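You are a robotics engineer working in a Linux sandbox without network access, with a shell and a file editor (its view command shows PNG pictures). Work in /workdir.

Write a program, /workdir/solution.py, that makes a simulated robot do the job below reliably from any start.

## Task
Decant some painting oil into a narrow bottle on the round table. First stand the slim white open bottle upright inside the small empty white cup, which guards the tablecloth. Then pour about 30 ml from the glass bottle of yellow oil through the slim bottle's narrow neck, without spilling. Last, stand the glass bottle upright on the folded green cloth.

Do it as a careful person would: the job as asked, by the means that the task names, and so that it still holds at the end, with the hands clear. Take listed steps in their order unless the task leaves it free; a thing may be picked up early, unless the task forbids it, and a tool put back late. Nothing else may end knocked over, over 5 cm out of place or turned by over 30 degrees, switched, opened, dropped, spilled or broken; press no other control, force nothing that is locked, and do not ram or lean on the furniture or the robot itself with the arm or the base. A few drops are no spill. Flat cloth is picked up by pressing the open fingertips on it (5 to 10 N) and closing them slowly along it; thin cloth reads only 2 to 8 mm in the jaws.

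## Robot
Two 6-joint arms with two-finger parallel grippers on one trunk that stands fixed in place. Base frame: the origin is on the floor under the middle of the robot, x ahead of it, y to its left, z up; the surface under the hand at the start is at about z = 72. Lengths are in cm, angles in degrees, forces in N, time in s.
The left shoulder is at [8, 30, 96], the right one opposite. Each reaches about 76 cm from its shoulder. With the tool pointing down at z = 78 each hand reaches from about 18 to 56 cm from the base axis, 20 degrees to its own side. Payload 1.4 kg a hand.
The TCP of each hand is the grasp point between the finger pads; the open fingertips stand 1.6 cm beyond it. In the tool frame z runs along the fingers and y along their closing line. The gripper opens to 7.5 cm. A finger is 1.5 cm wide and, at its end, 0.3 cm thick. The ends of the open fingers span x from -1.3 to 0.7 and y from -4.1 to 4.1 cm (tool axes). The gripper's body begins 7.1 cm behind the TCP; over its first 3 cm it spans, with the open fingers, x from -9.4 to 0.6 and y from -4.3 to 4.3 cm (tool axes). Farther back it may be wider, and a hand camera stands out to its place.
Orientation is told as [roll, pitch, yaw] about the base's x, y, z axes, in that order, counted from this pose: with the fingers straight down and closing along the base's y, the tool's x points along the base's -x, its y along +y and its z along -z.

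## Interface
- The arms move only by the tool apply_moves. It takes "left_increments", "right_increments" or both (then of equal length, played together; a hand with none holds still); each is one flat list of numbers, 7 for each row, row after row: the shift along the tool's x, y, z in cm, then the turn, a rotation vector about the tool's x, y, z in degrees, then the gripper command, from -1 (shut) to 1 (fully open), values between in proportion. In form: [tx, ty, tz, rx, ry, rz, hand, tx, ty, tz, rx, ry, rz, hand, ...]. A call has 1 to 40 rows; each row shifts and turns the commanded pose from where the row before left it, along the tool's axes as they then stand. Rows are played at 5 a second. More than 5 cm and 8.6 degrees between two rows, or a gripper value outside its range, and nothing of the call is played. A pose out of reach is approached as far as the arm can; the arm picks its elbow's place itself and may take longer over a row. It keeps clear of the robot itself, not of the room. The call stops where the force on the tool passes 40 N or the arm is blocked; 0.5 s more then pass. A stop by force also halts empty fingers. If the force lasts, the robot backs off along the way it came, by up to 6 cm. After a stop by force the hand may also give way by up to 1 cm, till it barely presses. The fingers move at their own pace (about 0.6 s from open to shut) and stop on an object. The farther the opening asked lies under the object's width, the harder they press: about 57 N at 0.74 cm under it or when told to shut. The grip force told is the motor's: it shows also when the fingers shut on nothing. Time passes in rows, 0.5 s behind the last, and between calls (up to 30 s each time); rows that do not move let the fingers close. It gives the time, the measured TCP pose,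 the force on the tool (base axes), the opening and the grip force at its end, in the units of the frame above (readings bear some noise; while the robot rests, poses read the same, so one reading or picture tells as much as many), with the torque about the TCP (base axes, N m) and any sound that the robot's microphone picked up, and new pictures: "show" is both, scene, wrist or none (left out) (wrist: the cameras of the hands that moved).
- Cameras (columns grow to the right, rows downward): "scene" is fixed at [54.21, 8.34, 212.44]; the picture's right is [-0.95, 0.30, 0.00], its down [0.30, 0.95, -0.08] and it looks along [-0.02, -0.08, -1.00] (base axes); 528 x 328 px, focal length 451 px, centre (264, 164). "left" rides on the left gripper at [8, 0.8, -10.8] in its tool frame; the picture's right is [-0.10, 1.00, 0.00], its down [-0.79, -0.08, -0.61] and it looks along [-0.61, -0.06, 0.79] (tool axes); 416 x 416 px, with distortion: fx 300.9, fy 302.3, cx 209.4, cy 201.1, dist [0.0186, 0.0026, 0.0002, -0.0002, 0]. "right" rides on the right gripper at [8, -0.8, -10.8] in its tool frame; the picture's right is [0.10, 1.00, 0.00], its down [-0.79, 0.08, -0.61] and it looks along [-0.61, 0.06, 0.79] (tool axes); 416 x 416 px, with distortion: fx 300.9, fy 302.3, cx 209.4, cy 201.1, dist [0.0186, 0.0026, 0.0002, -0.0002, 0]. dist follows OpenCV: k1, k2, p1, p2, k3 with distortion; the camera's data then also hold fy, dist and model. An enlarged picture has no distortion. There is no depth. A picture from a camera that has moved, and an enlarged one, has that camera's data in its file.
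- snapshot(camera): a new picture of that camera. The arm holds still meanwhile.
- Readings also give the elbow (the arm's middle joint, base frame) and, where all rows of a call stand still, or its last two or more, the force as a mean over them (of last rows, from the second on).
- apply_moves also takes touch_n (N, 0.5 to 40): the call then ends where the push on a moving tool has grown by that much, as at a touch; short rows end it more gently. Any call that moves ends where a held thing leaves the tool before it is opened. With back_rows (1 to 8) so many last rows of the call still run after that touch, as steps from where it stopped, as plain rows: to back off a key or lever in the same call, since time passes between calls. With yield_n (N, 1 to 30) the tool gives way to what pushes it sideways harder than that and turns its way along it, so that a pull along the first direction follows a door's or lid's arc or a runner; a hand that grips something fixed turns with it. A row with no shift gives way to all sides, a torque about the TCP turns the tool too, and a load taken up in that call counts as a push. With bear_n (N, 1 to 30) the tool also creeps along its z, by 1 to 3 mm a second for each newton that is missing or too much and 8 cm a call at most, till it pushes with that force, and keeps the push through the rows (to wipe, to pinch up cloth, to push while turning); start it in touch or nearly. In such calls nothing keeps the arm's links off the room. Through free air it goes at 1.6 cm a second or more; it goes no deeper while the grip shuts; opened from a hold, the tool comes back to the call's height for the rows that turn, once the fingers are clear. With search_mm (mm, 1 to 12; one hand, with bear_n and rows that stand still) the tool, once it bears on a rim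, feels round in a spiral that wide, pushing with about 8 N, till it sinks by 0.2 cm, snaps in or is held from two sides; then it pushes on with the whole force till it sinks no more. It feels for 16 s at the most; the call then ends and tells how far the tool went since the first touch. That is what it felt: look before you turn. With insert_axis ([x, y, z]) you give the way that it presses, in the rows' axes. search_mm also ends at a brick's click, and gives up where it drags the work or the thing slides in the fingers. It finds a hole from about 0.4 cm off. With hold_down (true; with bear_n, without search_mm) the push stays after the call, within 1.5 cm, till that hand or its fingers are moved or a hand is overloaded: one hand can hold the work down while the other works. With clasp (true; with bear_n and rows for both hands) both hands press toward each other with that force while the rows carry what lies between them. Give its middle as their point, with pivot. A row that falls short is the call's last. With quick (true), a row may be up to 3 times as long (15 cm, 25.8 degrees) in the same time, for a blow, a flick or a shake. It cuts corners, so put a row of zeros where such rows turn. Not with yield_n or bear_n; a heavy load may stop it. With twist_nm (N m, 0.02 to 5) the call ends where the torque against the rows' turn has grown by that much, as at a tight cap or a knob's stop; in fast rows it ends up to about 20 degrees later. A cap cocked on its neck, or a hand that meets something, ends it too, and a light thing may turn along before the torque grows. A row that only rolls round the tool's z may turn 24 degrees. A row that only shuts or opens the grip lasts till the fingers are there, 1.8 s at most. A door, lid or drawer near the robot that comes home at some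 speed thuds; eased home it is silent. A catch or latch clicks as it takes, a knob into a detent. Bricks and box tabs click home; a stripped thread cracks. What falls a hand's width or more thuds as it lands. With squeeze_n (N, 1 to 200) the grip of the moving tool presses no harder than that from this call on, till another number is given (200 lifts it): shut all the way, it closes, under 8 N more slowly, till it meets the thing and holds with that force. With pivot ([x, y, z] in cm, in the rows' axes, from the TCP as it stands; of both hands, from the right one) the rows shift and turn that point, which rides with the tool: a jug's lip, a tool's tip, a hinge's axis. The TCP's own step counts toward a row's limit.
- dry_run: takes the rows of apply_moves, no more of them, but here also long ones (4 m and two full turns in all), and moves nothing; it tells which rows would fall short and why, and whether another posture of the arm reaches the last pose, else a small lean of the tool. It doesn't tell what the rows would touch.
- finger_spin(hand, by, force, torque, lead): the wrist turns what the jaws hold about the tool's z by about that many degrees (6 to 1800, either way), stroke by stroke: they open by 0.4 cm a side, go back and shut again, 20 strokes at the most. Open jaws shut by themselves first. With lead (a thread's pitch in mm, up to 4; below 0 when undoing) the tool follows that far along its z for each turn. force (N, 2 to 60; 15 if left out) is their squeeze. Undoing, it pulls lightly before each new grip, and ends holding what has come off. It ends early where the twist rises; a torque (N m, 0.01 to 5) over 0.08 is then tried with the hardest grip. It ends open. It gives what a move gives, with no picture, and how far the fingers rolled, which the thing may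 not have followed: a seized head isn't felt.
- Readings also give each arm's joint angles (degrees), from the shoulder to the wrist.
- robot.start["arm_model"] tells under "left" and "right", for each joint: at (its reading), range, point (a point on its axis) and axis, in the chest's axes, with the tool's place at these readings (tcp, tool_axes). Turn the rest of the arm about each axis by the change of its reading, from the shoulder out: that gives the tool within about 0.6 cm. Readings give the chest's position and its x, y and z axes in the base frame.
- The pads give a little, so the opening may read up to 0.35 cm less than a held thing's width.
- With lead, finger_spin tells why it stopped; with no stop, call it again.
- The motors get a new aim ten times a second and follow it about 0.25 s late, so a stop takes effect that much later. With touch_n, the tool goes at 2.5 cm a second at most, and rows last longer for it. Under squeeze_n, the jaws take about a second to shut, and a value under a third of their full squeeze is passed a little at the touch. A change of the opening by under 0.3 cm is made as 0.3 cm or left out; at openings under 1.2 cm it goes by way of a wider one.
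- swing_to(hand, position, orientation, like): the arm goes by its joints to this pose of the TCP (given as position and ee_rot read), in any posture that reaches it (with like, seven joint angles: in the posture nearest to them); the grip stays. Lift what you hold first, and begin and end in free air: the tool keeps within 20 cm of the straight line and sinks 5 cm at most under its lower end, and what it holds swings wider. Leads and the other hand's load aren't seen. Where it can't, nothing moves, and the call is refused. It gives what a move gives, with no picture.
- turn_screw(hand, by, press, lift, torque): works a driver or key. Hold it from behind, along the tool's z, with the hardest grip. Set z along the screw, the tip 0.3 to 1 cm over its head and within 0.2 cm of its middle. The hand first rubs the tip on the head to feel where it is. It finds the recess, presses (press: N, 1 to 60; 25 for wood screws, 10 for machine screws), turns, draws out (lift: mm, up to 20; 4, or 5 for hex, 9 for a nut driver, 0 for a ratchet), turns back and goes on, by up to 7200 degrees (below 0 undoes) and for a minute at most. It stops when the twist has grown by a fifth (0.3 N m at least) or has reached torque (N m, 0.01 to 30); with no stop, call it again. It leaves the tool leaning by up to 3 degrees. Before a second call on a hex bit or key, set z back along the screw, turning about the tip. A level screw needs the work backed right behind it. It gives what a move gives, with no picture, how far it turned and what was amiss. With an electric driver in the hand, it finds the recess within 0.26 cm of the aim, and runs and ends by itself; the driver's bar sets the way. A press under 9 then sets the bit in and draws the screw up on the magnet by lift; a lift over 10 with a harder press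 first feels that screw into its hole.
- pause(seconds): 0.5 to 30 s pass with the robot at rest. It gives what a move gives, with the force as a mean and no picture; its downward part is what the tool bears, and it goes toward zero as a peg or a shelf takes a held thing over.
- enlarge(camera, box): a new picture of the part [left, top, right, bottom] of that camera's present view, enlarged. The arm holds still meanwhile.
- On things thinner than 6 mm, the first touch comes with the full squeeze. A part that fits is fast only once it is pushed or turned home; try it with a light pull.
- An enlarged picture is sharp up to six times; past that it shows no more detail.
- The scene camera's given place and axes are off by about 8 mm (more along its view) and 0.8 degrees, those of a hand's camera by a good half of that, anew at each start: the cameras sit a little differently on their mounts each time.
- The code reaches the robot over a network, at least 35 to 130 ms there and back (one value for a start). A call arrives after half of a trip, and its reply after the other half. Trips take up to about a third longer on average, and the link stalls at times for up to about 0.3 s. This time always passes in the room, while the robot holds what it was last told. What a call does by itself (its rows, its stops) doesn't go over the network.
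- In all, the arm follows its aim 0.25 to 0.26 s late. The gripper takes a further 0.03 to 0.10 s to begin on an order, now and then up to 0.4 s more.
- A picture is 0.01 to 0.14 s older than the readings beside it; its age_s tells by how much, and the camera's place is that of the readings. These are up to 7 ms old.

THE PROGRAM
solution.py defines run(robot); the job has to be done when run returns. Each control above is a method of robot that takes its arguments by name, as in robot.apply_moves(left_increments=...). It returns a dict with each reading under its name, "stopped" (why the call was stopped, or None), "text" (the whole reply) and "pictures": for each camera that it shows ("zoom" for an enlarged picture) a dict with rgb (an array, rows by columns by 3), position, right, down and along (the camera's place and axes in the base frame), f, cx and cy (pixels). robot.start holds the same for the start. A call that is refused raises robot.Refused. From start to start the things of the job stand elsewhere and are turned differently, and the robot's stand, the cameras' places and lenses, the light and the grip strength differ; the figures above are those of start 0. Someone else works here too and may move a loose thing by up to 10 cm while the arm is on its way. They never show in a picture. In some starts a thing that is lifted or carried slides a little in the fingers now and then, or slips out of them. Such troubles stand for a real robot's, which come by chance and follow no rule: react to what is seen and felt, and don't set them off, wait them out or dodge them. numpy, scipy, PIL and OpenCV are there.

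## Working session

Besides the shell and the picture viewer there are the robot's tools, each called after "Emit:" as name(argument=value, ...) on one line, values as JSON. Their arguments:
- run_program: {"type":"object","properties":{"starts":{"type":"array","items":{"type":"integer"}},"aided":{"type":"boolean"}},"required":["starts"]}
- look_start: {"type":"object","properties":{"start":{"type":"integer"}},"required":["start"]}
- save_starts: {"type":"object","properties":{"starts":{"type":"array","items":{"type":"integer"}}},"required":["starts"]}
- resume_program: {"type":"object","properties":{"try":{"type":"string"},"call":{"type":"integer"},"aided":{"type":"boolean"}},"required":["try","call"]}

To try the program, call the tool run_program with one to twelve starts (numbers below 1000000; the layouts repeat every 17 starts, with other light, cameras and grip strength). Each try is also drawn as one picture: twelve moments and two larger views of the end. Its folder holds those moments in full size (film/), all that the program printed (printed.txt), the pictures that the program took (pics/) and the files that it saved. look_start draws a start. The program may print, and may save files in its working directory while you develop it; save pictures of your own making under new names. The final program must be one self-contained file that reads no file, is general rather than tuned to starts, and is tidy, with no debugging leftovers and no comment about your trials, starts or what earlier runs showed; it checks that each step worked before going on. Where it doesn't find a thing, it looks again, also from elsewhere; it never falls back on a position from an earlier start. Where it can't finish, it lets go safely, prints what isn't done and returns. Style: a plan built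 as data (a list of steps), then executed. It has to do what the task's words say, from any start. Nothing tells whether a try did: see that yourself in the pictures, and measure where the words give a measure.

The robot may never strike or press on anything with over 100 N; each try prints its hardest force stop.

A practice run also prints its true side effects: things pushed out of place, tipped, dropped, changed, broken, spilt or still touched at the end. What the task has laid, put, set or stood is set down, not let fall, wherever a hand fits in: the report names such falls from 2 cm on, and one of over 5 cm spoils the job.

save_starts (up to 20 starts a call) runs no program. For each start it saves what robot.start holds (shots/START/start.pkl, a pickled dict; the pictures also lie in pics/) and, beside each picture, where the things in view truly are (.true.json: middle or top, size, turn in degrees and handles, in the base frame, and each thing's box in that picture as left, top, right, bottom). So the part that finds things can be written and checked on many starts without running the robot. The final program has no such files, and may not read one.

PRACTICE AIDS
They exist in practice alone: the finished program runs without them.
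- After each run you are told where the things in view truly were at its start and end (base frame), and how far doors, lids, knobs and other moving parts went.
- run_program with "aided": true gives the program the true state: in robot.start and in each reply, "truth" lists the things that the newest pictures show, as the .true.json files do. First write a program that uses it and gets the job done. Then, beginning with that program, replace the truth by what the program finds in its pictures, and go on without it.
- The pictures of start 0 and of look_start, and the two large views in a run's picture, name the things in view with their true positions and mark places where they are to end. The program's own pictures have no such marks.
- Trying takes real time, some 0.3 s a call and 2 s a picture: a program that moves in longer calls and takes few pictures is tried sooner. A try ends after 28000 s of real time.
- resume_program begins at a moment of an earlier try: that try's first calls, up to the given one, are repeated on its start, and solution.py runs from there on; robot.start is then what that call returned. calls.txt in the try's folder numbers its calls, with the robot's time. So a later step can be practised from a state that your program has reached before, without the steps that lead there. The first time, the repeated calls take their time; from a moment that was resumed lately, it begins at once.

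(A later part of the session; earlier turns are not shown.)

```bash
cd /workdir/dev; cat parts/g_job.py; cat harness.py; cat brief.py; cat multi.py
```

```text
# ---------------------------------------------------------------- the job

def front_grasps(arm, point):
    """Fingers pointing away from the shoulder and slanting down, the camera below them."""
    for swerve, pitch in product(range(-40, 41, 10), range(45, 81, 5)):
        R = hand_axes(bearing(point - arm.base) + swerve, pitch)
        yield abs(swerve) / 100 + (pitch - 45) / 80, Pose(point, R)


def side_grasps(arm, point):
    """Fingers pointing to the robot's left and slanting down, the camera over the bottle's mouth."""
    for yaw, slant in product(range(50, 141, 2), (42, 36, 48)):
        yield abs(slant - 42) / 20 + abs(yaw - 90) / 200, Pose(point, hand_axes(yaw + 180, slant - 90))


def holds_to_pour(arm):
    """Whether the held bottle's mouth points to the camera's side of the hand."""
    return arm.grasp.R[0, 2] > 0


def spots_around(place, radius):
    """Pairs of a penalty and a place to set something down."""
    return [(0.0, place)] + [(0.3, place + radius * heading(angle)) for angle in range(0, 360, 60)]


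def track_slim(arm, view):
    """Follow the upright slim bottle as it turns and slides in the fingers, by its flanks and its top."""
    flanks = view.fit(SLIM_FLANKS, arm.load, arm.pose.p, (0.3, 0.3, 0.1, 6), 0.7)
    bottle = flanks.seen if flanks.quality > 0.6 else arm.load
    feet = grid(bottle.at(-1.5), (bottle.R[:, 2], 2.5, 0.1))
    scores = view.match(TIP, feet, bottle.R)
    if scores.max() > TIP.enough:
        bottle = Pose(feet[scores.argmax()], bottle.R)
    if np.linalg.norm(bottle.p - arm.load.p) > 0.65:
        arm.hold_at(bottle)


class Job(Table):
    """The steps of the job, and what has been done of it."""

    DIPPED = 1.8        # with the slim bottle this high over the cup's floor, the hand's camera sees the rim

    def __init__(self, robot):
        super().__init__(robot)
        self.origins = {}                       # where each bottle stood, as the hand that took it has it
        self.stood, self.poured = set(), 0.0
        self.attempts = {SLIM: [], OIL: []}     # grasps that came to nothing
        self.upset = self.clear = False
        self.leeway = 3.5                       # how far the cup may still be shifted

    def pick(self, arm, thing, grasps, lift):
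        """Close in on a thing with a look at each stage, grip it and lift it."""
        def options(reluctance):
            for penalty, pose in grasps(arm, self.places[thing] + thing.grip_height * UP):
                penalty += reluctance * pose.angle_to(arm.pose)
                penalty += 0.4 * sum(pose.angle_to(other) < 15 for other in failed)
                penalty += self.hidden(arm, backed(pose, 2) @ arm.lens, pose.p, 3.0, (thing,)) / 2
                yield penalty, [backed(pose, 10), backed(pose, 5), pose, pose.moved(lift * UP)], pose

        def choose(reluctance):
            return self.choose(arm, options(reluctance), f"take the {thing.name}", spare=(thing,))

        self.inspect(arm, thing)
        failed = list(self.attempts[thing])
        grasp = choose(0)
        self.attempts[thing].append(grasp)
        for _ in range(4):
            self.travel(arm, backed(grasp, 10))
            arm.level_by(self.sight(arm, thing, 3.0, 1.5, 2.5).seen)
            grasp = choose(1 / 30)
            if grasp.angle_to(arm.pose) < 10 and np.linalg.norm(backed(grasp, 10).p - arm.pose.p) < 3:
                break
        else:
            raise Trouble(f"the hand does not line up with the {thing.name}")
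        grasp = grasp.moved(-self.places[thing])
        last_look = (1.0, 2.0, 0.3, SHADED) if thing is SLIM else (1.0, 0.2, 0.3)
        for distance, look in ((5, (1.5, 0.25, 1.0)), (0, last_look)):
            arm.line(backed(grasp, distance).moved(self.places[thing]))
            arm.level_by(self.sight(arm, thing, *look).seen)
        arm.line(grasp.moved(self.places[thing]))
        arm.close_on(thing, Pose(self.places[thing]))
        self.attempts[thing].clear()
        self.origins[thing] = self.places.pop(thing)
        arm.line(arm.pose_at(arm.aim).moved(lift * UP), stride=0.8)

    def carry_to(self, arm, spots, height, spare=()):
        """Bring the held thing upright to height above one of the spots (penalty, foot), turned as suits the arm."""
        def options():
            for (penalty, foot), yaw in product(spots, range(0, 360, 4)):
                pose = Pose(foot, turn(yaw * UP)) @ arm.grasp.inverse()
                crosswise = abs(bearing(pose.R[:, 2]) - bearing(foot - arm.base))
                swing = np.abs(arm.joints(pose) - arm.aim).max()
                stages = [pose.moved(height * UP), pose.moved(3 * UP)]
                yield penalty + crosswise / 100 + max(0, swing - 90) / 30, stages, pose

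        pose = self.choose(arm, options(), f"set the {arm.held.name} down", spare)
        self.travel(arm, pose.moved(height * UP))

    def let_go(self, arm):
        self.shifted(arm.held, arm.load.p)
        arm.release()
        arm.back_off()

    def put_back(self, arm):
        origin = self.origins[arm.held]
        if arm.held is OIL and not holds_to_pour(arm):
            spots = list(self.free_spots(origin + 13 * heading(bearing(arm.base - origin))))
        else:
            spots = [(0.0, origin), *self.free_spots(origin)]
        self.carry_to(arm, spots, 6)
        arm.lower(arm.load.p[2] - origin[2] - 2.2 * arm.slid)
        self.let_go(arm)

    def poor_holds(self):
        return [arm for arm in self.arms if arm.slid or arm.held is OIL and not holds_to_pour(arm)]

    def change_hold(self):
        self.put_back(self.poor_holds()[0])

    def pick_slim(self):
        self.pick(self.left, SLIM, front_grasps, 11.0)
        track_slim(self.left, self.left.view())

    def in_cup(self, height):
        return self.places[CUP] + (CUP_FLOOR + height) * UP

    def lower_slim(self):
        arm = self.left
        self.inspect(arm, CUP, 28, 38, 10)
        self.note(CUP, np.array([*self.places[CUP][:2], self.origins[SLIM][2]]))
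        self.carry_to(arm, [(0, self.in_cup(0))], 9.5, spare=(CUP,))
        track_slim(arm, arm.view())
        if arm.slid:
            raise Trouble("the slim bottle has slid in the fingers")
        for height in (8.5, self.DIPPED):
            arm.line(arm.holding(self.in_cup(height)), 0.6)
        self.centre_in_cup(arm)
        self.draw_cup_nearer(arm)
        arm.lower(arm.load.p[2] - self.in_cup(0)[2])
        self.nested = True
        self.let_go(arm)

    def centre_in_cup(self, arm):
        for allowance in (0.4, 0.45, 0.5, 0.6, 0.7, 0.8):
            view = arm.view()
            track_slim(arm, view)
            cup = view.locate(RIM, Pose(self.places[CUP]), arm.pose.p, (1, 1, 0.6, 0.5), *box(2, 1.2, 0.2))
            self.note(CUP, cup.place)
            if apart(cup.place, arm.load.p) < allowance and arm.load.tilt < 8 * allowance:
                return
            arm.line(arm.holding(self.in_cup(self.DIPPED)), 0.4)
        raise Trouble("the slim bottle does not line up with the cup")

    def draw_cup_nearer(self, arm):
        """If the cup stands too far off to pour into, slide it a little with the slim bottle's foot."""
        cup, way = self.places[CUP], heading(bearing(self.right.base - self.places[CUP]))
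        length = min(apart(cup, self.right.base) - Pour.REACH, self.leeway)
        crowded = OIL in self.places and apart(cup + length * way, self.places[OIL]) < CUP.radius + OIL.radius + 3
        if length > 0.8 and not crowded:
            self.leeway -= length
            for shift, height in ((0, 1.1), (length + CUP_PLAY, 1.1), (length, self.DIPPED)):
                arm.line(arm.holding(self.in_cup(height) + shift * way), 0.3)
            self.shifted(CUP, cup + length * way)
            self.centre_in_cup(arm)

    def check_slim(self, arm):
        """See that the slim bottle stands upright in the cup."""
        view = arm.view()
        cup = self.sight(arm, CUP, 4, view=view)
        expected = Pose(cup.seen.at(CUP_FLOOR), cup.seen.R)
        bottle = view.locate(NECK, expected, expected.p, (0.7, 0.7, 0.2, 2), *box(1.5, 0, 0.3)).seen
        self.places[SLIM] = cup.place + (bottle.p - cup.seen.p) @ cup.seen.R
        if (cup.seen.inverse() @ bottle).tilt > 7:
            raise Trouble("the slim bottle leans in the cup")

    def confirm_slim(self):
        for distance, rise in ((29, 28), (33, 40), (33, 18)):
            self.take_viewpoint(self.left, self.places[CUP] + 8 * UP, distance, rise, 5, subject=(CUP, SLIM))
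            try:
                self.check_slim(self.left)
            except Trouble as trouble:
                print(f"looking again: {trouble}")
                continue
            self.stood.add(SLIM)
            return
        if CUP not in self.unsure:
            self.nested = False
            self.unsure.add(SLIM)
        raise Trouble("the slim bottle is not seen to stand in the cup")

    def pick_oil(self):
        """Take the oil bottle from the side; if it stands too far off for that, from the front, to bring it nearer."""
        self.park(self.left)
        try:
            self.pick(self.right, OIL, side_grasps, 7.0)
        except OutOfReach:
            self.pick(self.right, OIL, front_grasps, 7.0)
        if not self.poor_holds():
            track_collar(self.right, self.right.view())

    def pour(self):
        self.park(self.left)
        self.watch()
        for _ in range(2):
            pour = Pour(self, self.right, self.left)
            pour.post_watcher()
            self.left.level_by(self.sight(self.left, CUP, 4).seen)
        pour = Pour(self, self.right, self.left)
        pour.approach()
        try:
            pour.run(DOSE - self.poured)
        finally:
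            self.poured += pour.poured
            if self.right.held:
                pour.withdraw()

    def check_cloth(self):
        """See, past the hand, that no green has turned to bare tablecloth around the cloth, nor the reverse."""
        points = grid(self.places[CLOTH] - self.offset, (X, 18, 1), (Y, 18, 1))
        then, now = (view.sample(view.maps["green"], points) for view in (self.views[CLOTH], self.scene()))
        if np.sum(then * now < -0.6) > 25:
            self.unsure.add(CLOTH)
            raise Trouble("the green cloth has been moved")

    def stand_oil(self):
        arm = self.right
        self.go_by(np.median([*self.misses.values()] or [self.offset], 0))
        self.watch()
        top = self.places[CLOTH] + CLOTH.height * UP
        self.carry_to(arm, spots_around(top + 0.7 * heading(bearing(self.CENTRE - top)), 2.0), 7)
        self.check_cloth()
        track_collar(arm, arm.view())
        arm.lower(arm.load.p[2] - self.origins[OIL][2] - CLOTH.height)
        self.check_cloth()
        self.let_go(arm)
        if self.sight(arm, OIL, 2, 2).seen.tilt > 12:
            raise Trouble("the oil bottle does not stand upright")
        self.stood.add(OIL)

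    def clear_hands(self):
        for arm in self.arms:
            if not arm.held:
                self.park(arm)
        self.clear = True

    def regroup(self):
        """After a setback: free the fingers, lift what is held and clear the view."""
        if OIL not in self.stood:
            self.stood.discard(SLIM)
        for arm in self.arms:
            arm.trim[:] = 0
            if not arm.held and arm.grip == SHUT:
                arm.release()
            if arm.held:
                clearance = self.origins[arm.held][2] + 9.5 - arm.load.p[2]
                if clearance > 0:
                    arm.line(arm.pose_at(arm.aim).moved(clearance * UP), 0.8)
                self.carry_to(arm, spots_around(arm.base * [0, 0.7, 0] + [37, 0, TABLE], 4.0), 12)
            else:
                if arm.pose.p[2] < TABLE + 16:
                    arm.back_off()
                self.park(arm)
        self.upset = False

    def give_up(self):
        for arm in self.arms:
            for act in (self.put_back,) * bool(arm.held) + (self.park,):
                try:
                    act(arm)
                except (Trouble, self.link.robot.Refused) as trouble:
                    print(f"the {arm.side} hand stays where it is: {trouble}")
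                    break


class Step(NamedTuple):
    name: str
    act: Callable
    done: Callable


PLAN = [
    Step("free the hands after a setback", Job.regroup, lambda job: not job.upset),
    Step("find the things", Job.survey, lambda job: not job.missing()),
    Step("set a bottle down to take it anew", Job.change_hold, lambda job: not job.poor_holds()),
    Step("pick up the slim bottle", Job.pick_slim, lambda job: job.left.held is SLIM or job.nested),
    Step("stand the slim bottle in the cup", Job.lower_slim, lambda job: job.nested),
    Step("see that it stands upright", Job.confirm_slim, lambda job: SLIM in job.stood),
    Step("pick up the oil bottle", Job.pick_oil, lambda job: job.right.held is OIL or OIL in job.stood),
    Step("pour 30 ml into the slim bottle", Job.pour, lambda job: job.poured > DOSE - 4),
    Step("stand the oil bottle on the cloth", Job.stand_oil, lambda job: OIL in job.stood),
    Step("take the hands clear", Job.clear_hands, lambda job: job.clear),
]


def run(robot):
    """Work at the first step of the plan that is not done, until all are or one keeps failing."""
    job, tries, setbacks = Job(robot), Counter(), Counter()
    while open_steps := [step for step in PLAN if not step.done(job)]:
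        step = open_steps[0]
        tries[step] += 1
        if setbacks[step] >= 5 or tries[step] > 15:
            job.give_up()
            print("not done:", "; ".join(step.name for step in open_steps))
            return
        print(step.name)
        try:
            step.act(job)
        except (Trouble, robot.Refused) as trouble:
            print(f"setback: {trouble}")
            setbacks[step] += 1
            job.upset = True
    print(f"done, with about {job.poured:.0f} ml poured")
"""Runs prog.run with logging: trace.txt (text), trace.pkl (pictures and arguments), ov/*.png (overlays)."""
import pickle,os,sys,time,traceback
import prog
from prog import *
from draw import overlay
np.set_printoptions(suppress=True,linewidth=220,precision=2)
NAMES={SHADED:'empty var',SLIM:'empty var',CUP:'mixing',OIL:'linseed',CLOTH:'folded',NECK:'empty var',MOUTH:'empty var',COLLAR:'linseed',BAND:'linseed',RIM:'mixing'}
class Proxy:
    Refused=None
    def __init__(s,r):
        s.r=r;s.start=r.start;s.Refused=r.Refused;s.truth={};s.n=0;s.clock=0;s.note(r.start)
    def note(s,rep):
        s.clock=rep.get('clock',s.clock)
        for t in rep.get('truth') or []:
            if 'centre' in t and t['name'].startswith(tuple(NAMES.values())):
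                o=s.truth.get(t['name']);s.truth[t['name']]=t
                held=[a.held for a in ARMS if a.held]
                if o and not any(t['name'].startswith(NAMES[h]) for h in held):
                    d=np.subtract(t['centre'],o['centre'])
                    if np.linalg.norm(d)>0.5 or abs(t.get('tilt',0)-o.get('tilt',0))>3: log('MOVED',t['name'],np.array(o['centre']),'->',np.array(t['centre']),'tilt',t.get('tilt'))
    def T(s,th):
        t=[t for k,t in s.truth.items() if k.startswith(NAMES.get(th,'?'))];return t[0] if t else None
    def __getattr__(s,k):
        f=getattr(s.r,k)
        def g(**kw):
            rep=f(**kw);s.n+=1;s.note(rep)
            if k not in KEYS: KEYS.add(k);log('KEYS',k,'right_position' in rep,'left_position' in rep,rep.get('right_ee_rot'))
            extra=[l for l in rep['text'].split('\n') if any(w in l for w in('reach','stopped','sound','heard','thud'))]
            if extra: log('   TEXT',*extra)
            return rep
        return g
KEYS=set();SC=[];LAST=[None];HELD=set();LOG=[];REC=[];ARMS=[];P=None
def log(*a): LOG.append('%d t%.0f '%((P.n,P.clock) if P else (0,0))+' '.join(('%.2f'%x if isinstance(x,float) else str(x)) for x in a))
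def wrap(cls,name):
    def deco(f):
        old=getattr(cls,name);setattr(cls,name,lambda *a,**k:f(old,*a,**k))
    return deco
DONE=False
def install():
    @wrap(View,'__init__')
    def _(old,s,picture,correction=Pose()):
        old(s,picture,correction);LAST[0]=s;s.pic=picture;s.corr=correction;s.n=P.n;s.marks=[];REC.append(dict(n=P.n,pic=picture,corr=(correction.p,correction.R),marks=s.marks,truth=dict(P.truth)))
    @wrap(View,'fit')
    def _(old,s,*a,**k):
        s.lastfit=old(s,*a,**k);s.fits=getattr(s,'fits',[])+[s.lastfit];return s.lastfit
    @wrap(View,'match')
    def _(old,s,*a,**k):
        r=old(s,*a,**k);s.lastscore=r.max();return r
    @wrap(View,'locate')
    def _(old,s,thing,expected,pivot,spread,*axes):
        s.fits=[];f=None
        try: f=old(s,thing,expected,pivot,spread,*axes);return f
        finally:
            f=f or max(s.fits,key=lambda x:x.quality);key=[k for k,v in vars(prog).items() if v is thing][0]
            s.marks.append(dict(thing=key,expected=(expected.p,expected.R),pivot=pivot,spread=spread,axes=axes,seen=(f.seen.p,f.seen.R),q=f.quality,score=s.lastscore))
            t=P.T(thing);tr=''
            if t and thing in(SHADED,SLIM,CUP,OIL,RIM): tr='true-place %s'%(np.array([*t['centre'][:2],t['foot_top_z'][0]])-f.place)
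            log('  see',key,'sc',float(s.lastscore),'q',float(f.quality),'(%s)'%' '.join('%.2f'%x.quality for x in s.fits),'d',f.place-expected.p,'lean',turn_vector(f.seen.R@expected.R.T).round(1),tr)
    @wrap(Arm,'__init__')
    def _(old,s,*a):
        old(s,*a);ARMS.append(s);log('mount',s.side,s.mount.p)
    @wrap(Arm,'follow')
    def _(old,s,path,learn=True):
        try: return old(s,path,learn)
        finally: log(s.side[0],len(path),'at',s.pose.p.round(1),'err',s.pose.p-s.pose_at(path[-1]).p,'dq',(s.joints(s.pose)-path[-1]).round(1),'sl %.0f'%s.slack(path[-1]),'op',s.opening,*(('T',np.array(P.T(s.held)['centre']),P.T(s.held).get('tilt')) if s.held and P.T(s.held) else ()))
    @wrap(Arm,'_play')
    def _(old,s,commands,**k):
        try: return old(s,commands,**k)
        finally:
            if s.held is OIL and s.mass:
                c=commands[-1];r=s.link.readings
                log('  GAP %.1f cm %.1f'%(c.angle_to(s.reading),np.linalg.norm(c.p-s.reading.p)),'lead %.1f'%c.angle_to(s.chain(s.aim)[1]),'q',(s.joints(c@s.bend)-s.joints(s.pose)).round(1),'sag',s._sag(s.aim).round(1),'trim',s.trim[0,1:4].round(1),s.trim[1,1:4].round(1),'F',r['right_ft_force'])
    @wrap(Arm,'close_on')
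    def _(old,s,*a):
        try: return old(s,*a)
        finally: log('GRIP',s.opening,s.grasp and s.grasp.inverse().p,'bend',turn_vector(s.bend.R))
    def where(s):
        return ['%s %s%s'%(t.name[:4],s.places[t][:2].round(1),'e%s'%(np.array(P.T(t)['centre'][:2])-s.places[t][:2]).round(1) if P.T(t) else '') for t in s.loose() if t in s.places]
    @wrap(Table,'_search')
    def _(old,s,view,thing,*a):
        r=old(s,view,thing,*a);SC.append('%.2f'%r[0]);view.marks.append(dict(spot=r[1]-a[1],name=[k for k,v in vars(prog).items() if v is thing][0]));return r
    for nm in('survey','watch'):
        @wrap(Table,nm)
        def _(old,s,nm=nm):
            SC.clear()
            try: old(s)
            finally: log(nm,*SC,*where(s))
    prog.PLAN[1]=prog.PLAN[1]._replace(act=Table.survey)
    @wrap(Job,'check_cloth')
    def _(old,s):
        try: old(s)
        finally:
            pts=grid(s.places[CLOTH]-s.offset,(X,18,1),(Y,18,1));a,b=(v.sample(v.maps['green'],pts) for v in (s.views[CLOTH],LAST[0]))
            log('CLOTH changed',int(np.sum(a*b<-0.6)),'green',int(np.sum(b>0.5)),'true',P.T(CLOTH) and np.subtract(P.T(CLOTH)['centre'],P.T(OIL)['centre']));LAST[0].marks.append(dict(spot=s.places[CLOTH]-s.offset,name='CLOTH'))
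    @wrap(Arm,'view')
    def _(old,s,frame=None):
        v=old(s,frame);t=s.held and P.T(s.held)
        if t and frame is None:
            h=(s.load.inverse()@np.array(t['centre']))-s.held.height/2*UP;log('  inhand true-own',h,'tilt',t['tilt'],'own %.0f'%s.load.tilt)
        return v
    oldt=prog.track_slim
    def ts(arm,view):
        E=arm.load;oldt(arm,view);f=view.lastfit;log('  flanks q',float(f.quality),'foot',(f.seen.p-E.p)@E.R,'d',(f.place-E.p)@E.R)
    prog.track_slim=ts
    oldc=prog.track_collar
    def tc(arm,view):
        E=arm.load;view.lastfit=Sighting(E,E.p,0.0)
        try: oldc(arm,view)
        finally:
            f=view.lastfit;log('  see COLLAR sc',float(view.lastscore),'q',float(f.quality),'d',(f.seen.p-E.p)@E.R)
            view.marks.append(dict(thing='COLLAR',expected=(E.p,E.R),pivot=arm.pose.p,spread=None,axes=None,seen=(arm.load.p,arm.load.R),q=f.quality,score=view.lastscore))
    prog.track_collar=tc
    @wrap(Arm,'hold_at')
    def _(old,s,pose):
        g=s.grasp;old(s,pose)
        if g is not None and s.held in HELD:
            d=s.grasp.inverse().p-g.inverse().p
            if np.linalg.norm(d)>0.3 or g.angle_to(s.grasp)>2: log('SLID',s.held.name,d,float(g.angle_to(s.grasp)))
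        HELD.add(s.held)
    @wrap(Pour,'aim')
    def _(old,s,*a):
        r=old(s,*a);B=s.arm.load;F=turn(s.course*UP);t,m=P.T(OIL),P.T(SLIM);tr=''
        if t and m:
            Bt=Pose(R=turn(bearing(B.R[:,2])*UP)@turn(t['tilt']*Y));Bt=Bt.moved(np.array(t['centre'])-Bt.at(7.15));tr='true %s tilt %s'%((lip_of(Bt)-m['centre']-7.5*UP)@F,t['tilt'])
        log('AIM gap',(lip_of(B)-s.mouth)@F,'tilt %.1f'%B.tilt,'mouth',s.mouth,tr);return r
    oldl=prog.oil_level
    def lvl(view,b):
        r=oldl(view,b);view.marks.append(dict(level=r,bottle=(b.p,b.R)));return r
    prog.oil_level=lvl
    @wrap(Pour,'gauge')
    def _(old,s):
        r=old(s);t=s.arm.load.tilt;L=LAST[0].marks[-1]['level'];log('GAUGE tilt %.1f level %.2f head %.2f V %.1f'%(t,L,L-brim(t),r),'off',s.collar_offset,'poured %.1f'%(s.full-r) if s.full else '');return r
    @wrap(Pour,'approach')
    def _(old,s):
        log('STANCE',s.course,s.twist,s.first_tilt,'watch',s.watcher.pose@s.watcher.lens-s.table.places[SLIM]-15*UP);return old(s)
    prog.print=lambda *a:(log('##',*a),print(*a) if ':' in a[0] or a[0].startswith('done') else 0)
def run(robot):
    global P,DONE
    P=Proxy(robot);LOG.clear();REC.clear();ARMS.clear();HELD.clear()
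    if not DONE:
        install();DONE=True
        if os.path.exists('/workdir/dev/extra.py'): exec(open('/workdir/dev/extra.py').read(),globals())
    try: prog.run(P)
    except Exception: log(traceback.format_exc());print(traceback.format_exc()[-300:])
    finally:
        open('trace.txt','w').write('\n'.join(LOG)+'\n');pickle.dump(REC,open('trace.pkl','wb'))
"""brief.py RUN...: the gist of traces."""
import sys,glob,re
import numpy as np
np.set_printoptions(suppress=True,precision=2,linewidth=200)
def nums(s): return [float(x) for x in re.findall(r'-?\d+\.?\d*',s)]
for run in sys.argv[1:]:
  for f in sorted(glob.glob(f'/workdir/runs/{run}*/trace.txt'),key=lambda f:nums(f)):
    L=open(f).read().split('\n');print('=====',f.split('/')[-2],*[l for l in L if re.match(r'\d+ t\d+',l)][-1].split()[:2],*[' '.join(l.split()[3:6]) for l in L if 'STANCE' in l],'grips',*['%.2f@%.1f'%(nums(l)[2],nums(l)[5]) for l in L if 'GRIP' in l and len(nums(l))>8])
    G=[];A=[];Q={};head=-9;first=None
    for l in L:
        if any(k in l for k in('MOVED','TEXT','Error','SLID','CLOTH ch')) or ('##' in l and ':' in l): print('  ',l[:170])
        m=re.search(r'see (\w+) sc ([\d.]+) q ([\d.]+)',l)
        if m: Q.setdefault(m[1],[]).append((float(m[3]),float(m[2]),l.split()[0]))
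        if 'GAUGE' in l and l[0].isdigit():
            G.append(nums(l[l.index('tilt'):]))
            if G[-1][2]>0.15 and last: A.append(last)
        if 'AIM' in l and 'true' in l and l[0].isdigit():
            v=nums(l[l.index('gap'):]);last=v[:4]+v[7:11];first=first or last
    print('   q',' '.join('%s %.2f@%s/%.2f'%(k,min(v)[0],min(v)[2],min(x[1] for x in v)) for k,v in Q.items()))
    g=np.array([nums(l[l.index(' q ['):])[:6] for l in L if ' GAP ' in l and l[0].isdigit()])
    if len(g): print('   rest j4 max %.1f norm max %.1f mean %.1f'%(np.abs(g[:,3]).max(),np.linalg.norm(g,axis=1).max(),np.linalg.norm(g,axis=1).mean()))
    if G: print('   V',' '.join('%.0f:%.0f'%(x[0],x[3]) for x in G),'maxhead %.2f'%max(x[2] for x in G))
    if A:
        a=np.array(A);print('   gap',a[:,4:7].mean(0),'min',a[:,4:7].min(0),'max',a[:,4:7].max(0),'true-own',(a[:,4:8]-a[:,:4]).mean(0),'first',np.array(first[4:7]))
"""multi.py cols scale RUN:n[,n..] ...   (prefix r to rerun locate)"""
import sys
from replay import *
ims=[]
for a in sys.argv[3:]:
    run,ns=a.lstrip('r').split('=');R=load(run.replace('/','_start'))
    for r in select(R,ns.split(',')):
        if a[0]=='r': redo(r)
        ims.append(draw(r,float(sys.argv[2])*(416/528 if r['pic']['rgb'].shape[1]==528 else 1)))
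sheet(ims,int(sys.argv[1]))
```

```bash
cd /workdir/runs/040_start172; grep -v "GAP" trace.txt | sed -n '/^3[6-9] /,/^135 /p' | cut -c1-210 | head -190
```

```text
36 t72   see CUP sc 0.76 q 0.89 (0.89 0.89 0.89) d [-0.63 -0.35 -0.18] lean [ 0.  -0.2 -0. ] true-place [0.59 0.01 0.01]
36 t72   see NECK sc 0.57 q 0.86 (0.87 0.86 0.87 0.87) d [ 0.36 -0.21  0.09] lean [0.2 0.5 0. ] 
36 t72 ## pick up the oil bottle
37 t77 l 17 at [31.  33.  99.1] err [ 0.02 -0.04  0.09] dq [-0.2 -0.2 -0.  -0.   0.2 -0.1] sl 10 op 7.48
38 t82 r 15 at [ 33.  -13.2  92. ] err [0.1  0.09 0.02] dq [-0.   0.3 -0.3  0.   0.1  0.1] sl 49 op 7.52
39 t82 watch 0.72 0.52 0.85 oil  [44.9 -7.6]e[0.1 0.5] cup [55.4  3.4]e[0.6 0. ] gree [ 60.4 -17.6]e[0.1 0.3]
40 t82   see OIL sc 0.58 q 0.83 (0.64 0.83) d [-0.84 -0.57 -0.62] lean [ 1.9  0.2 -0. ] true-place [0.93 1.08 0.62]
41 t91 r 23 at [ 44.2 -15.6  85. ] err [-0.12 -0.03 -0.16] dq [ 0.   0.   0.2  0.1 -0.3  0.1] sl 30 op 7.52
42 t91   see OIL sc 0.50 q 0.90 (0.20 0.90) d [1.3  0.95 0.66] lean [ 2.2  2.7 -0. ] true-place [-0.37  0.12 -0.04]
43 t93 r 5 at [ 45.4 -11.1  82.5] err [-0.08 -0.18  0.  ] dq [-0.2 -0.4  0.7 -0.6 -0.2 -0.3] sl 21 op 7.52
44 t93   see OIL sc 0.64 q 0.85 (0.85 0.85) d [ 0.04 -0.02  0.09] lean [-0.4  0.5 -0. ] true-place [-0.42  0.14 -0.13]
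45 t96 r 5 at [45.2 -7.1 79.2] err [-0.26  0.1  -0.06] dq [ 0.1  0.3 -0.1  0.7  0.6 -0.1] sl 13 op 7.52
46 t96   see OIL sc 0.51 q 0.99 (0.99 0.99) d [ 0.08  0.11 -0.13] lean [-0.  0.  0.] true-place [-0.49  0.03  0.  ]
47 t97 r 1 at [45.7 -7.  79.2] err [0.2  0.13 0.15] dq [ 0.1 -0.1 -0.  -0.7  0.2  0.5] sl 13 op 7.52
48 t99 GRIP 5.68 [-0.15  0.11  7.25] bend [-0.65 -1.   -3.13]
49 t102    TEXT stopped in row 9 (right hand): the held thing left the tool; the commanded pose is now the measured one
49 t102 r 9 at [46.2 -6.9 86.9] err [0.75 0.19 0.84] dq [-0.1 -0.2 -1.  -1.   0.8 -0.3] sl 13 op 2.40
49 t102 ## setback: the oil bottle slipped out
49 t102 ## free the hands after a setback
51 t106 r 9 at [46.3 -9.2 96.7] err [ 0.05 -0.03 -0.21] dq [ 0.1  0.2 -0.3  0.3 -0.6  0.1] sl 18 op 7.52
52 t112 r 23 at [ 30.9 -32.8  99. ] err [-0.07  0.14 -0.02] dq [-0.1 -0.2  0.3 -0.1  0.6 -0.1] sl 9 op 7.52
52 t112 ## find the things
53 t112 survey 0.58 oil  [46.5 -7.1]e[-0.8 -0.1] cup [56.   3.9]e[ 0.  -0.5] gree [ 61.  -17.1]e[-0.5 -0.2]
53 t112 ## see that it stands upright
54 t118 l 17 at [43.5  9.3 87.8] err [-0.28  0.16 -0.03] dq [-0.  -0.4  0.5  0.2  0.1  0. ] sl 39 op 7.48
55 t118   see CUP sc 0.76 q 0.89 (0.89 0.89 0.89) d [-0.5  -0.53  0.01] lean [ 0.1 -0.2 -0. ] true-place [ 0.51  0.07 -0.01]
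55 t118   see NECK sc 0.53 q 0.83 (0.83 0.83 0.83 0.83 0.83) d [ 0.19 -0.1  -0.07] lean [0.2 0.2 0. ] 
55 t118 ## pick up the oil bottle
56 t123 l 17 at [31.  33.  99.2] err [ 0.04 -0.02  0.24] dq [-0.1 -0.4 -0.2  0.   0.   0.1] sl 10 op 7.48
57 t128 r 17 at [ 34. -13.  92.] err [0.06 0.12 0.08] dq [ 0.2 -0.1 -0.  -0.2 -0.1  0.4] sl 47 op 7.52
58 t128 watch 0.57 0.52 0.85 oil  [46.  -7.7]e[-0.3  0.5] cup [55.5  3.3]e[0.5 0.1] gree [ 60.5 -17.7]e[0.  0.4]
59 t128   see OIL sc 0.62 q 0.83 (0.32 0.83) d [-1.51  0.17 -0.54] lean [ 1.4 -0.8  0. ] true-place [1.23 0.3  0.54]
60 t138 r 23 at [ 45.  -15.   85.1] err [-0.01 -0.11 -0.12] dq [-0.2  0.1  0.1 -0.1 -0.  -0.1] sl 31 op 7.52
61 t138   see OIL sc 0.63 q 0.87 (0.15 0.87) d [1.5  0.21 0.64] lean [ 1.7  0.  -0. ] true-place [-0.28  0.09 -0.1 ]
62 t140 r 5 at [ 46.2 -11.2  82.5] err [-0.05 -0.17 -0.07] dq [-0.2 -0.1  0.2 -0.  -0.2 -0.1] sl 23 op 7.52
63 t140   see OIL sc 0.64 q 0.86 (0.86 0.86) d [0.05 0.01 0.08] lean [-0.3  0.3 -0. ] true-place [-0.32  0.08 -0.18]
64 t142 r 5 at [45.9 -7.4 79.4] err [-0.09 -0.09  0.11] dq [-0.2 -0.2  0.5 -0.4  0.5  0. ] sl 15 op 7.52
65 t142   see OIL sc 0.53 q 1.00 (1.00 1.00) d [ 0.15  0.05 -0.15] lean [-0.  0. -0.] true-place [-0.47  0.02 -0.02]
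66 t144 r 1 at [46.1 -7.1 79.1] err [-0.05  0.11  0.01] dq [ 0.1  0.2 -0.3  0.4  0.2 -0.1] sl 15 op 7.52
67 t146 GRIP 5.60 [-0.1   0.01  7.12] bend [-0.06 -1.03 -3.76]
68 t148 r 9 at [46.  -7.4 86.2] err [-0.17 -0.2   0.08] dq [-0.2 -0.3  0.2  0.7 -0.1 -0.5] sl 15 op 5.60 T [45.4 -7.4 86.1] 0
69 t148   inhand true-own [-0.16 -0.48 -0.13] tilt 0 own 0
69 t148   see COLLAR sc 0.95 q 0.99 d [-0.04 -0.06 -0.03]
69 t148 ## pour 30 ml into the slim bottle
70 t148 watch 0.51 0.85 cup [55.7  3.8]e[ 0.3 -0.4] gree [ 60.7 -17.2]e[-0.2 -0.1]
71 t155 l 23 at [48.6 15.6 85.3] err [-0.06  0.09 -0.12] dq [0.1 0.1 0.1 0.1 0.1 0. ] sl 44 op 7.48
72 t155   see CUP sc 0.77 q 0.98 (0.98 0.98) d [ 0.16 -0.33  0.26] lean [0.9 0.1 0. ] true-place [ 0.17 -0.05 -0.26]
73 t158 l 3 at [48.6 15.3 85.6] err [-0.13  0.04 -0.11] dq [ 0.1  0.   0.2  0.  -0.3 -0. ] sl 44 op 7.48
74 t158   see CUP sc 0.77 q 0.96 (0.96 0.96) d [ 0.   -0.11  0.12] lean [ 0.6  0.1 -0. ] true-place [ 0.17  0.06 -0.38]
74 t158 STANCE 175 5 52 watch [-14.26  23.72  -0.67]
76 t163    TEXT stopped in row 17 (right hand): the held thing left the tool; the commanded pose is now the measured one
76 t163 r 50 at [ 47.  -12.8  92.9] err [-15.5  -15.58   4.31] dq [-17.6 -19.8  13.3  66.4  21.9 -14.9] sl 13 op 0.00
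76 t163 ## setback: the oil bottle slipped out
76 t163 ## free the hands after a setback
77 t166 l 9 at [47.2 17.  95.4] err [-0.32 -0.05 -0.23] dq [-0.2 -0.3  0.7 -0.1  0.1 -0.2] sl 39 op 7.48
78 t171 l 17 at [30.8 33.1 99.2] err [-0.18  0.11  0.19] dq [ 0.4 -0.4  0.   0.3 -0.4  0.7] sl 9 op 7.48
80 t178 r 21 at [ 30.9 -32.9  99. ] err [-0.09  0.08 -0.02] dq [-0.1 -0.3  0.4 -0.2  0.4  0.1] sl 9 op 7.48
80 t178 ## find the things
81 t178 survey 0.60 oil  [ 48.3 -11.7]e[-0.2  0.5] cup [55.8  3.3]e[0.2 0.1] gree [ 60.8 -17.7]e[-0.3  0.4]
81 t178 ## see that it stands upright
82 t184 l 17 at [43.5  8.8 88.2] err [-0.12  0.12 -0.06] dq [ 0.1 -0.2  0.3 -0.  -0.1 -0.3] sl 38 op 7.48
83 t184   see CUP sc 0.74 q 0.90 (0.90 0.90 0.90) d [-0.16 -0.13 -0.08] lean [-0.4 -0.1 -0. ] true-place [ 0.33  0.19 -0.3 ]
83 t184   see NECK sc 0.57 q 0.88 (0.88 0.80 0.88 0.88) d [ 0.1  -0.05 -0.02] lean [-0.   0.1 -0. ] 
83 t184 ## pick up the oil bottle
84 t189 l 17 at [31.  33.1 99. ] err [-0.05  0.05  0.01] dq [-0.  -0.1  0.   0.1  0.1  0.3] sl 9 op 7.48
85 t193 r 15 at [ 35.6 -16.1  92. ] err [-0.   -0.07  0.06] dq [-0.1 -0.1 -0.   0.1 -0.   0.2] sl 47 op 7.48
86 t193 watch 0.60 0.51 0.86 oil  [ 48.2 -11.8]e[-0.1  0.6] cup [55.7  3.2]e[0.3 0.2] gree [ 60.7 -17.8]e[-0.2  0.5]
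87 t193   see OIL sc 0.64 q 0.87 (0.19 0.87) d [-1.23  0.69 -0.6 ] lean [ 0.4 -1.   0. ] true-place [ 1.16 -0.09  0.6 ]
88 t203 r 22 at [ 47.  -18.5  85.1] err [ 0.09  0.02 -0.05] dq [ 0.1  0.  -0.2 -0.1 -0.5 -0.1] sl 32 op 7.48
89 t203   see OIL sc 0.66 q 0.96 (0.20 0.96) d [ 1.44 -0.2   0.82] lean [ 1.4  0.1 -0. ] true-place [-0.28  0.1  -0.23]
90 t205 r 4 at [ 48.5 -15.1  82.8] err [ 0.14 -0.08  0.13] dq [-0.1 -0.1 -0.3  0.2 -0.1 -0.2] sl 25 op 7.48
91 t205   see OIL sc 0.65 q 0.82 (0.82 0.82) d [ 0.07  0.04 -0.02] lean [-0.5 -0.2 -0. ] true-place [-0.35  0.06 -0.21]
92 t207 r 5 at [ 48.4 -11.2  79.5] err [-0.05  0.04  0.18] dq [-0.  -0.3  0.5 -0.5  0.4  0.1] sl 17 op 7.48
93 t207   see OIL sc 0.50 q 0.96 (0.96 0.96) d [ 0.1   0.1  -0.17] lean [-0.  0.  0.] true-place [-0.45 -0.04 -0.04]
94 t208 r 1 at [ 48.5 -11.2  79.3] err [-0.04 -0.05  0.19] dq [-0.1 -0.5  0.6 -0.4  0.   0.1] sl 17 op 7.48
95 t211 GRIP 5.60 [ 0.06 -0.09  7.27] bend [-0.06 -0.95 -3.75]
96 t213 r 9 at [ 48.4 -11.1  86. ] err [-0.14  0.05 -0.17] dq [ 0.1  0.4 -0.3  0.7 -0.1 -0.3] sl 17 op 5.60 T [ 47.8 -11.   85.2] 1
97 t213   inhand true-own [-0.06 -0.69 -0.66] tilt 1 own 1
97 t213 SLID oil bottle [-0.03  0.21  0.67] 1.80
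97 t213   see COLLAR sc 0.79 q 0.92 d [ 0.16 -0.21 -0.67]
97 t213 ## pour 30 ml into the slim bottle
98 t213 watch 0.52 0.86 cup [56.   3.8]e[-0.  -0.4] gree [ 61.  -17.2]e[-0.5 -0.1]
99 t220 l 23 at [48.8 15.8 85.6] err [-0.14  0.08 -0.12] dq [ 0.  -0.1  0.3 -0.   0.2 -0.1] sl 43 op 7.48
100 t220   see CUP sc 0.77 q 0.96 (0.96 0.96) d [-0.15 -0.47  0.21] lean [ 0.3  0.3 -0. ] true-place [ 0.1   0.03 -0.5 ]
101 t222 l 3 at [48.8 15.3 85.8] err [ 0.02  0.11 -0.11] dq [ 0.3  0.3 -0.1  0.1 -0.5  0.3] sl 43 op 7.48
102 t222   see CUP sc 0.75 q 0.97 (0.97 0.97) d [ 0.06 -0.1   0.13] lean [ 0.3  0.3 -0. ] true-place [ 0.04  0.13 -0.64]
102 t222 STANCE 175 5 52 watch [-14.14  23.78  -0.67]
105 t236 r 50 at [61.8  2.6 88.2] err [-0.24 -0.05 -1.05] dq [ 0.   0.7  0.1  0.6 -0.   0.2] sl 12 op 5.64 T [62.   2.7 88. ] 51
106 t236   inhand true-own [-0.06  0.14  0.52] tilt 51 own 51
106 t236 SLID oil bottle [-0.06 -0.05  0.25] 3.10
106 t236   see COLLAR sc 0.65 q 0.83 d [ 0.27  0.05 -0.25]
106 t236   see MOUTH sc 0.62 q 0.87 (0.15 0.87 0.87 0.87) d [ 1.18 -0.36 -1.1 ] lean [-2.3 -0.7 -0. ] 
106 t236 AIM gap [0.98 0.17 4.02] tilt 50.3 mouth [57.25  2.82 87.07] true [1.09 0.23 4.17] tilt 51
107 t236 KEYS enlarge False False None
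107 t236   see BAND sc 0.92 q 0.99 (0.99 0.99) d [ 0.07 -0.02 -0.04] lean [-0.1 -0.6 -0.2] 
107 t236 GAUGE tilt 50.3 level -2.49 head -3.02 V 182.1 off [-1.12  0.38  0.9 ] 
108 t240 r 4 at [63.1  2.3 88. ] err [-0.08 -0.04 -0.42] dq [ 0.   0.2 -0.1  0.7 -0.1 -0. ] sl 15 op 5.64 T [63.3  2.3 88.1] 57
109 t240   inhand true-own [-0.03  0.23  0.93] tilt 57 own 56
109 t240   see COLLAR sc 0.51 q 0.80 d [-0.04  0.   -0.06]
109 t240   see MOUTH sc 1.00 q 0.95 (0.95 0.95) d [ 0.11 -0.01 -0.19] lean [-2.2 -1.2 -0. ] 
109 t240 AIM gap [0.02 0.01 3.48] tilt 56.3 mouth [57.37  2.81 86.89] true [0.11 0.1  3.59] tilt 57
110 t240   see BAND sc 0.83 q 1.00 (1.00 1.00) d [-0.02 -0.04  0.14] lean [-0.  -0.3 -0. ] 
110 t240 GAUGE tilt 56.3 level -2.09 head -2.36 V 182.7 off [-1.14  0.34  1.04] 
111 t242 r 4 at [63.6  2.3 87.9] err [ 0.07  0.   -0.11] dq [ 0.   0.2 -0.4  0.5 -0.1  0.2] sl 17 op 5.64 T [63.8  2.3 88.1] 62
112 t242   inhand true-own [-0.02  0.35  0.92] tilt 62 own 62
112 t242   see COLLAR sc 0.54 q 0.78 d [ 0.03 -0.02 -0.01]
112 t242   see MOUTH sc 1.00 q 0.86 (0.86 0.86 0.86 0.86) d [ 0.03 -0.01 -0.07] lean [-2.  -0.5 -0. ] 
112 t242 AIM gap [-0.21 -0.04  2.88] tilt 61.6 mouth [57.4   2.79 86.82] true [-0.16  0.06  3.  ] tilt 62
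113 t242   see BAND sc 0.80 q 1.00 (1.00 1.00) d [-0.04 -0.05  0.06] lean [-0.1 -0.4 -0.2] 
113 t242 GAUGE tilt 61.6 level -1.71 head -1.75 V 182.9 off [-1.18  0.29  1.1 ] 
114 t245 r 4 at [63.6  2.2 87.6] err [-0.03 -0.09 -0.13] dq [-0.1 -0.1 -0.   0.6  0.1 -0.1] sl 19 op 5.64 T [63.8  2.1 87.9] 67
115 t245   inhand true-own [0.08 0.41 0.98] tilt 67 own 67
115 t245   see COLLAR sc 0.51 q 0.80 d [ 0.04 -0.02  0.04]
115 t245   see MOUTH sc 0.91 q 0.80 (0.80 0.80 0.80 0.80) d [ 0.03  0.05 -0.11] lean [-2.1 -0.4 -0. ] 
115 t245 AIM gap [-0.11  0.13  2.15] tilt 66.6 mouth [57.43  2.84 86.71] true [-0.    0.28  2.19] tilt 67
116 t245   see BAND sc 0.83 q 1.00 (1.00 1.00) d [-0.04 -0.05  0.08] lean [-0.  -0.4  0. ] 
116 t245 GAUGE tilt 66.6 level -1.23 head -1.06 V 186.7 off [-1.22  0.25  1.18] 
117 t247 r 3 at [63.8  2.3 87.4] err [0.07 0.02 0.01] dq [ 0.   0.1 -0.2  0.  -0.1  0. ] sl 20 op 5.64 T [64.   2.2 87.8] 70
118 t247   inhand true-own [0.13 0.5  0.98] tilt 70 own 70
118 t247   see COLLAR sc 0.53 q 0.70 d [ 0.   -0.04 -0.01]
118 t247   see MOUTH sc 0.69 q 0.79 (0.79 0.79 0.79 0.79 0.79) d [ 0.01  0.09 -0.05] lean [-2.1 -0.4 -0. ] 
118 t247 AIM gap [-0.21  0.06  1.6 ] tilt 70.3 mouth [57.44  2.93 86.66] true [-0.11  0.16  1.72] tilt 70
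119 t247   see BAND sc 0.83 q 0.95 (0.95 0.95) d [-0.02 -0.05  0.02] lean [-0.1 -0.4 -0.1] 
119 t247 GAUGE tilt 70.3 level -0.93 head -0.60 V 186.1 off [-1.24  0.2   1.2 ] 
120 t250 r 2 at [63.8  2.5 87.4] err [0.01 0.07 0.13] dq [ 0.1 -0.1  0.1 -0.2 -0.2  0.3] sl 21 op 5.64 T [64.   2.4 87.9] 72
121 t250   inhand true-own [0.07 0.56 0.96] tilt 72 own 72
121 t250   see COLLAR sc 0.49 q 0.72 d [ 0.03  0.   -0.07]
121 t250   see MOUTH sc 0.66 q 0.77 (0.77 0.77 0.77 0.77 0.77) d [ 0.03 -0.05  0.01] lean [-1.8 -0.1  0. ] 
121 t250 AIM gap [-0.11 -0.13  1.46] tilt 72.0 mouth [57.47  2.87 86.67] true [-0.05 -0.04  1.57] tilt 72
122 t250   see BAND sc 0.83 q 0.95 (0.95 0.95) d [ 0.01 -0.01  0.04] lean [-0.1 -0.3 -0.2] 
122 t250 GAUGE tilt 72.0 level -0.77 head -0.36 V 186.7 off [-1.24  0.19  1.24] 
123 t252 r 2 at [63.8  2.3 87.5] err [ 0.03 -0.07  0.02] dq [-0.1 -0.1 -0.   0.2  0.1  0.1] sl 22 op 5.64 T [64.   2.2 88. ] 73
124 t252   inhand true-own [0.08 0.57 1.02] tilt 73 own 73
124 t252   see COLLAR sc 0.47 q 0.70 d [ 0.   -0.05 -0.03]
124 t252   see MOUTH sc 0.79 q 0.79 (0.79 0.79 0.79 0.79 0.79) d [ 0.02  0.   -0.06] lean [-2.1 -0.3 -0. ] 
124 t252 AIM gap [-0.16  0.07  1.45] tilt 73.3 mouth [57.49  2.87 86.61] true [-0.05  0.16  1.54] tilt 73
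125 t252   see BAND sc 0.82 q 0.97 (0.97 0.97) d [ 0.   -0.01 -0.03] lean [-0.1 -0.3 -0.1] 
125 t252 GAUGE tilt 73.3 level -0.68 head -0.22 V 185.6 off [-1.23  0.18  1.21] 
126 t252   inhand true-own [0.08 0.57 1.02] tilt 73 own 73
126 t252   see COLLAR sc 0.49 q 0.65 d [-0.01 -0.07 -0.02]
126 t252   see MOUTH sc 0.79 q 0.77 (0.77 0.77 0.77 0.77 0.77) d [-0.    0.02  0.01] lean [-1.9 -0.2  0. ] 
126 t252 AIM gap [-0.17  0.09  1.44] tilt 73.3 mouth [57.49  2.9  86.63] true [-0.05  0.16  1.54] tilt 73
127 t255 r 2 at [64.   2.4 87.8] err [0.09 0.   0.04] dq [-0.   0.  -0.3  0.3 -0.1  0. ] sl 23 op 5.64 T [64.1  2.3 88.3] 76
128 t255   inhand true-own [0.08 0.62 1.01] tilt 76 own 76
128 t255   see COLLAR sc 0.36 q 0.70 d [ 0.   -0.05 -0.03]
128 t255   see MOUTH sc 0.66 q 0.80 (0.78 0.80 0.77 0.80) d [ 0.01  0.02 -0.  ] lean [-1.8 -0.1 -0. ] 
128 t255 AIM gap [-0.23 -0.    1.41] tilt 75.9 mouth [57.5   2.92 86.62] true [-0.11  0.05  1.47] tilt 76
129 t255   see BAND sc 0.85 q 0.99 (0.99 0.99) d [-0.04 -0.05  0.03] lean [-0.1 -0.2 -0.2] 
129 t255 GAUGE tilt 75.9 level -0.44 head 0.13 V 185.7 off [-1.28  0.14  1.23] poured 0.7
130 t258 r 1 at [63.9  2.4 87.6] err [ 0.01  0.01 -0.21] dq [ 0.   0.2 -0.1  0.2 -0.1 -0.2] sl 23 op 5.64 T [64.1  2.2 88.3] 77
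131 t258   inhand true-own [0.22 0.75 0.95] tilt 77 own 77
131 t258   see COLLAR sc 0.32 q 0.63 d [ 0.04 -0.02 -0.01]
131 t258   see MOUTH sc 0.64 q 0.78 (0.78 0.78 0.78 0.78) d [-0.07  0.05 -0.05] lean [-1.7  0.2 -0. ] 
131 t258 AIM gap [-0.23  0.02  1.2 ] tilt 77.1 mouth [57.43  2.96 86.58] true [-0.11  0.15  1.34] tilt 77
132 t258   see BAND sc 0.85 q 1.00 (1.00 1.00) d [ 0.01 -0.01  0.06] lean [-0.1 -0.3 -0.3] 
132 t258 GAUGE tilt 77.1 level -0.38 head 0.24 V 182.8 off [-1.26  0.13  1.29] poured 3.6
133 t260 r 1 at [63.6  2.5 88. ] err [-0.22  0.02  0.14] dq [ 0.  -0.3  0.6 -0.5  0.3  0. ] sl 23 op 5.64 T [63.8  2.4 88.7] 78
134 t260   inhand true-own [0.07 0.8  0.96] tilt 78 own 78
134 t260   see COLLAR sc 0.30 q 0.65 d [ 0.12 -0.05  0.06]
134 t260   see MOUTH sc 0.53 q 0.77 (0.79 0.77 0.79 0.77) d [ 0.11 -0.12 -0.01] lean [-1.9 -0.1 -0. ] 
134 t260 AIM gap [0.25 0.12 1.46] tilt 77.7 mouth [57.53  2.84 86.57] true [0.21 0.22 1.61] tilt 78
135 t260   see BAND sc 0.85 q 0.96 (0.96 0.96) d [0.14 0.09 0.03] lean [-0.1 -0.4 -0.3] 
```

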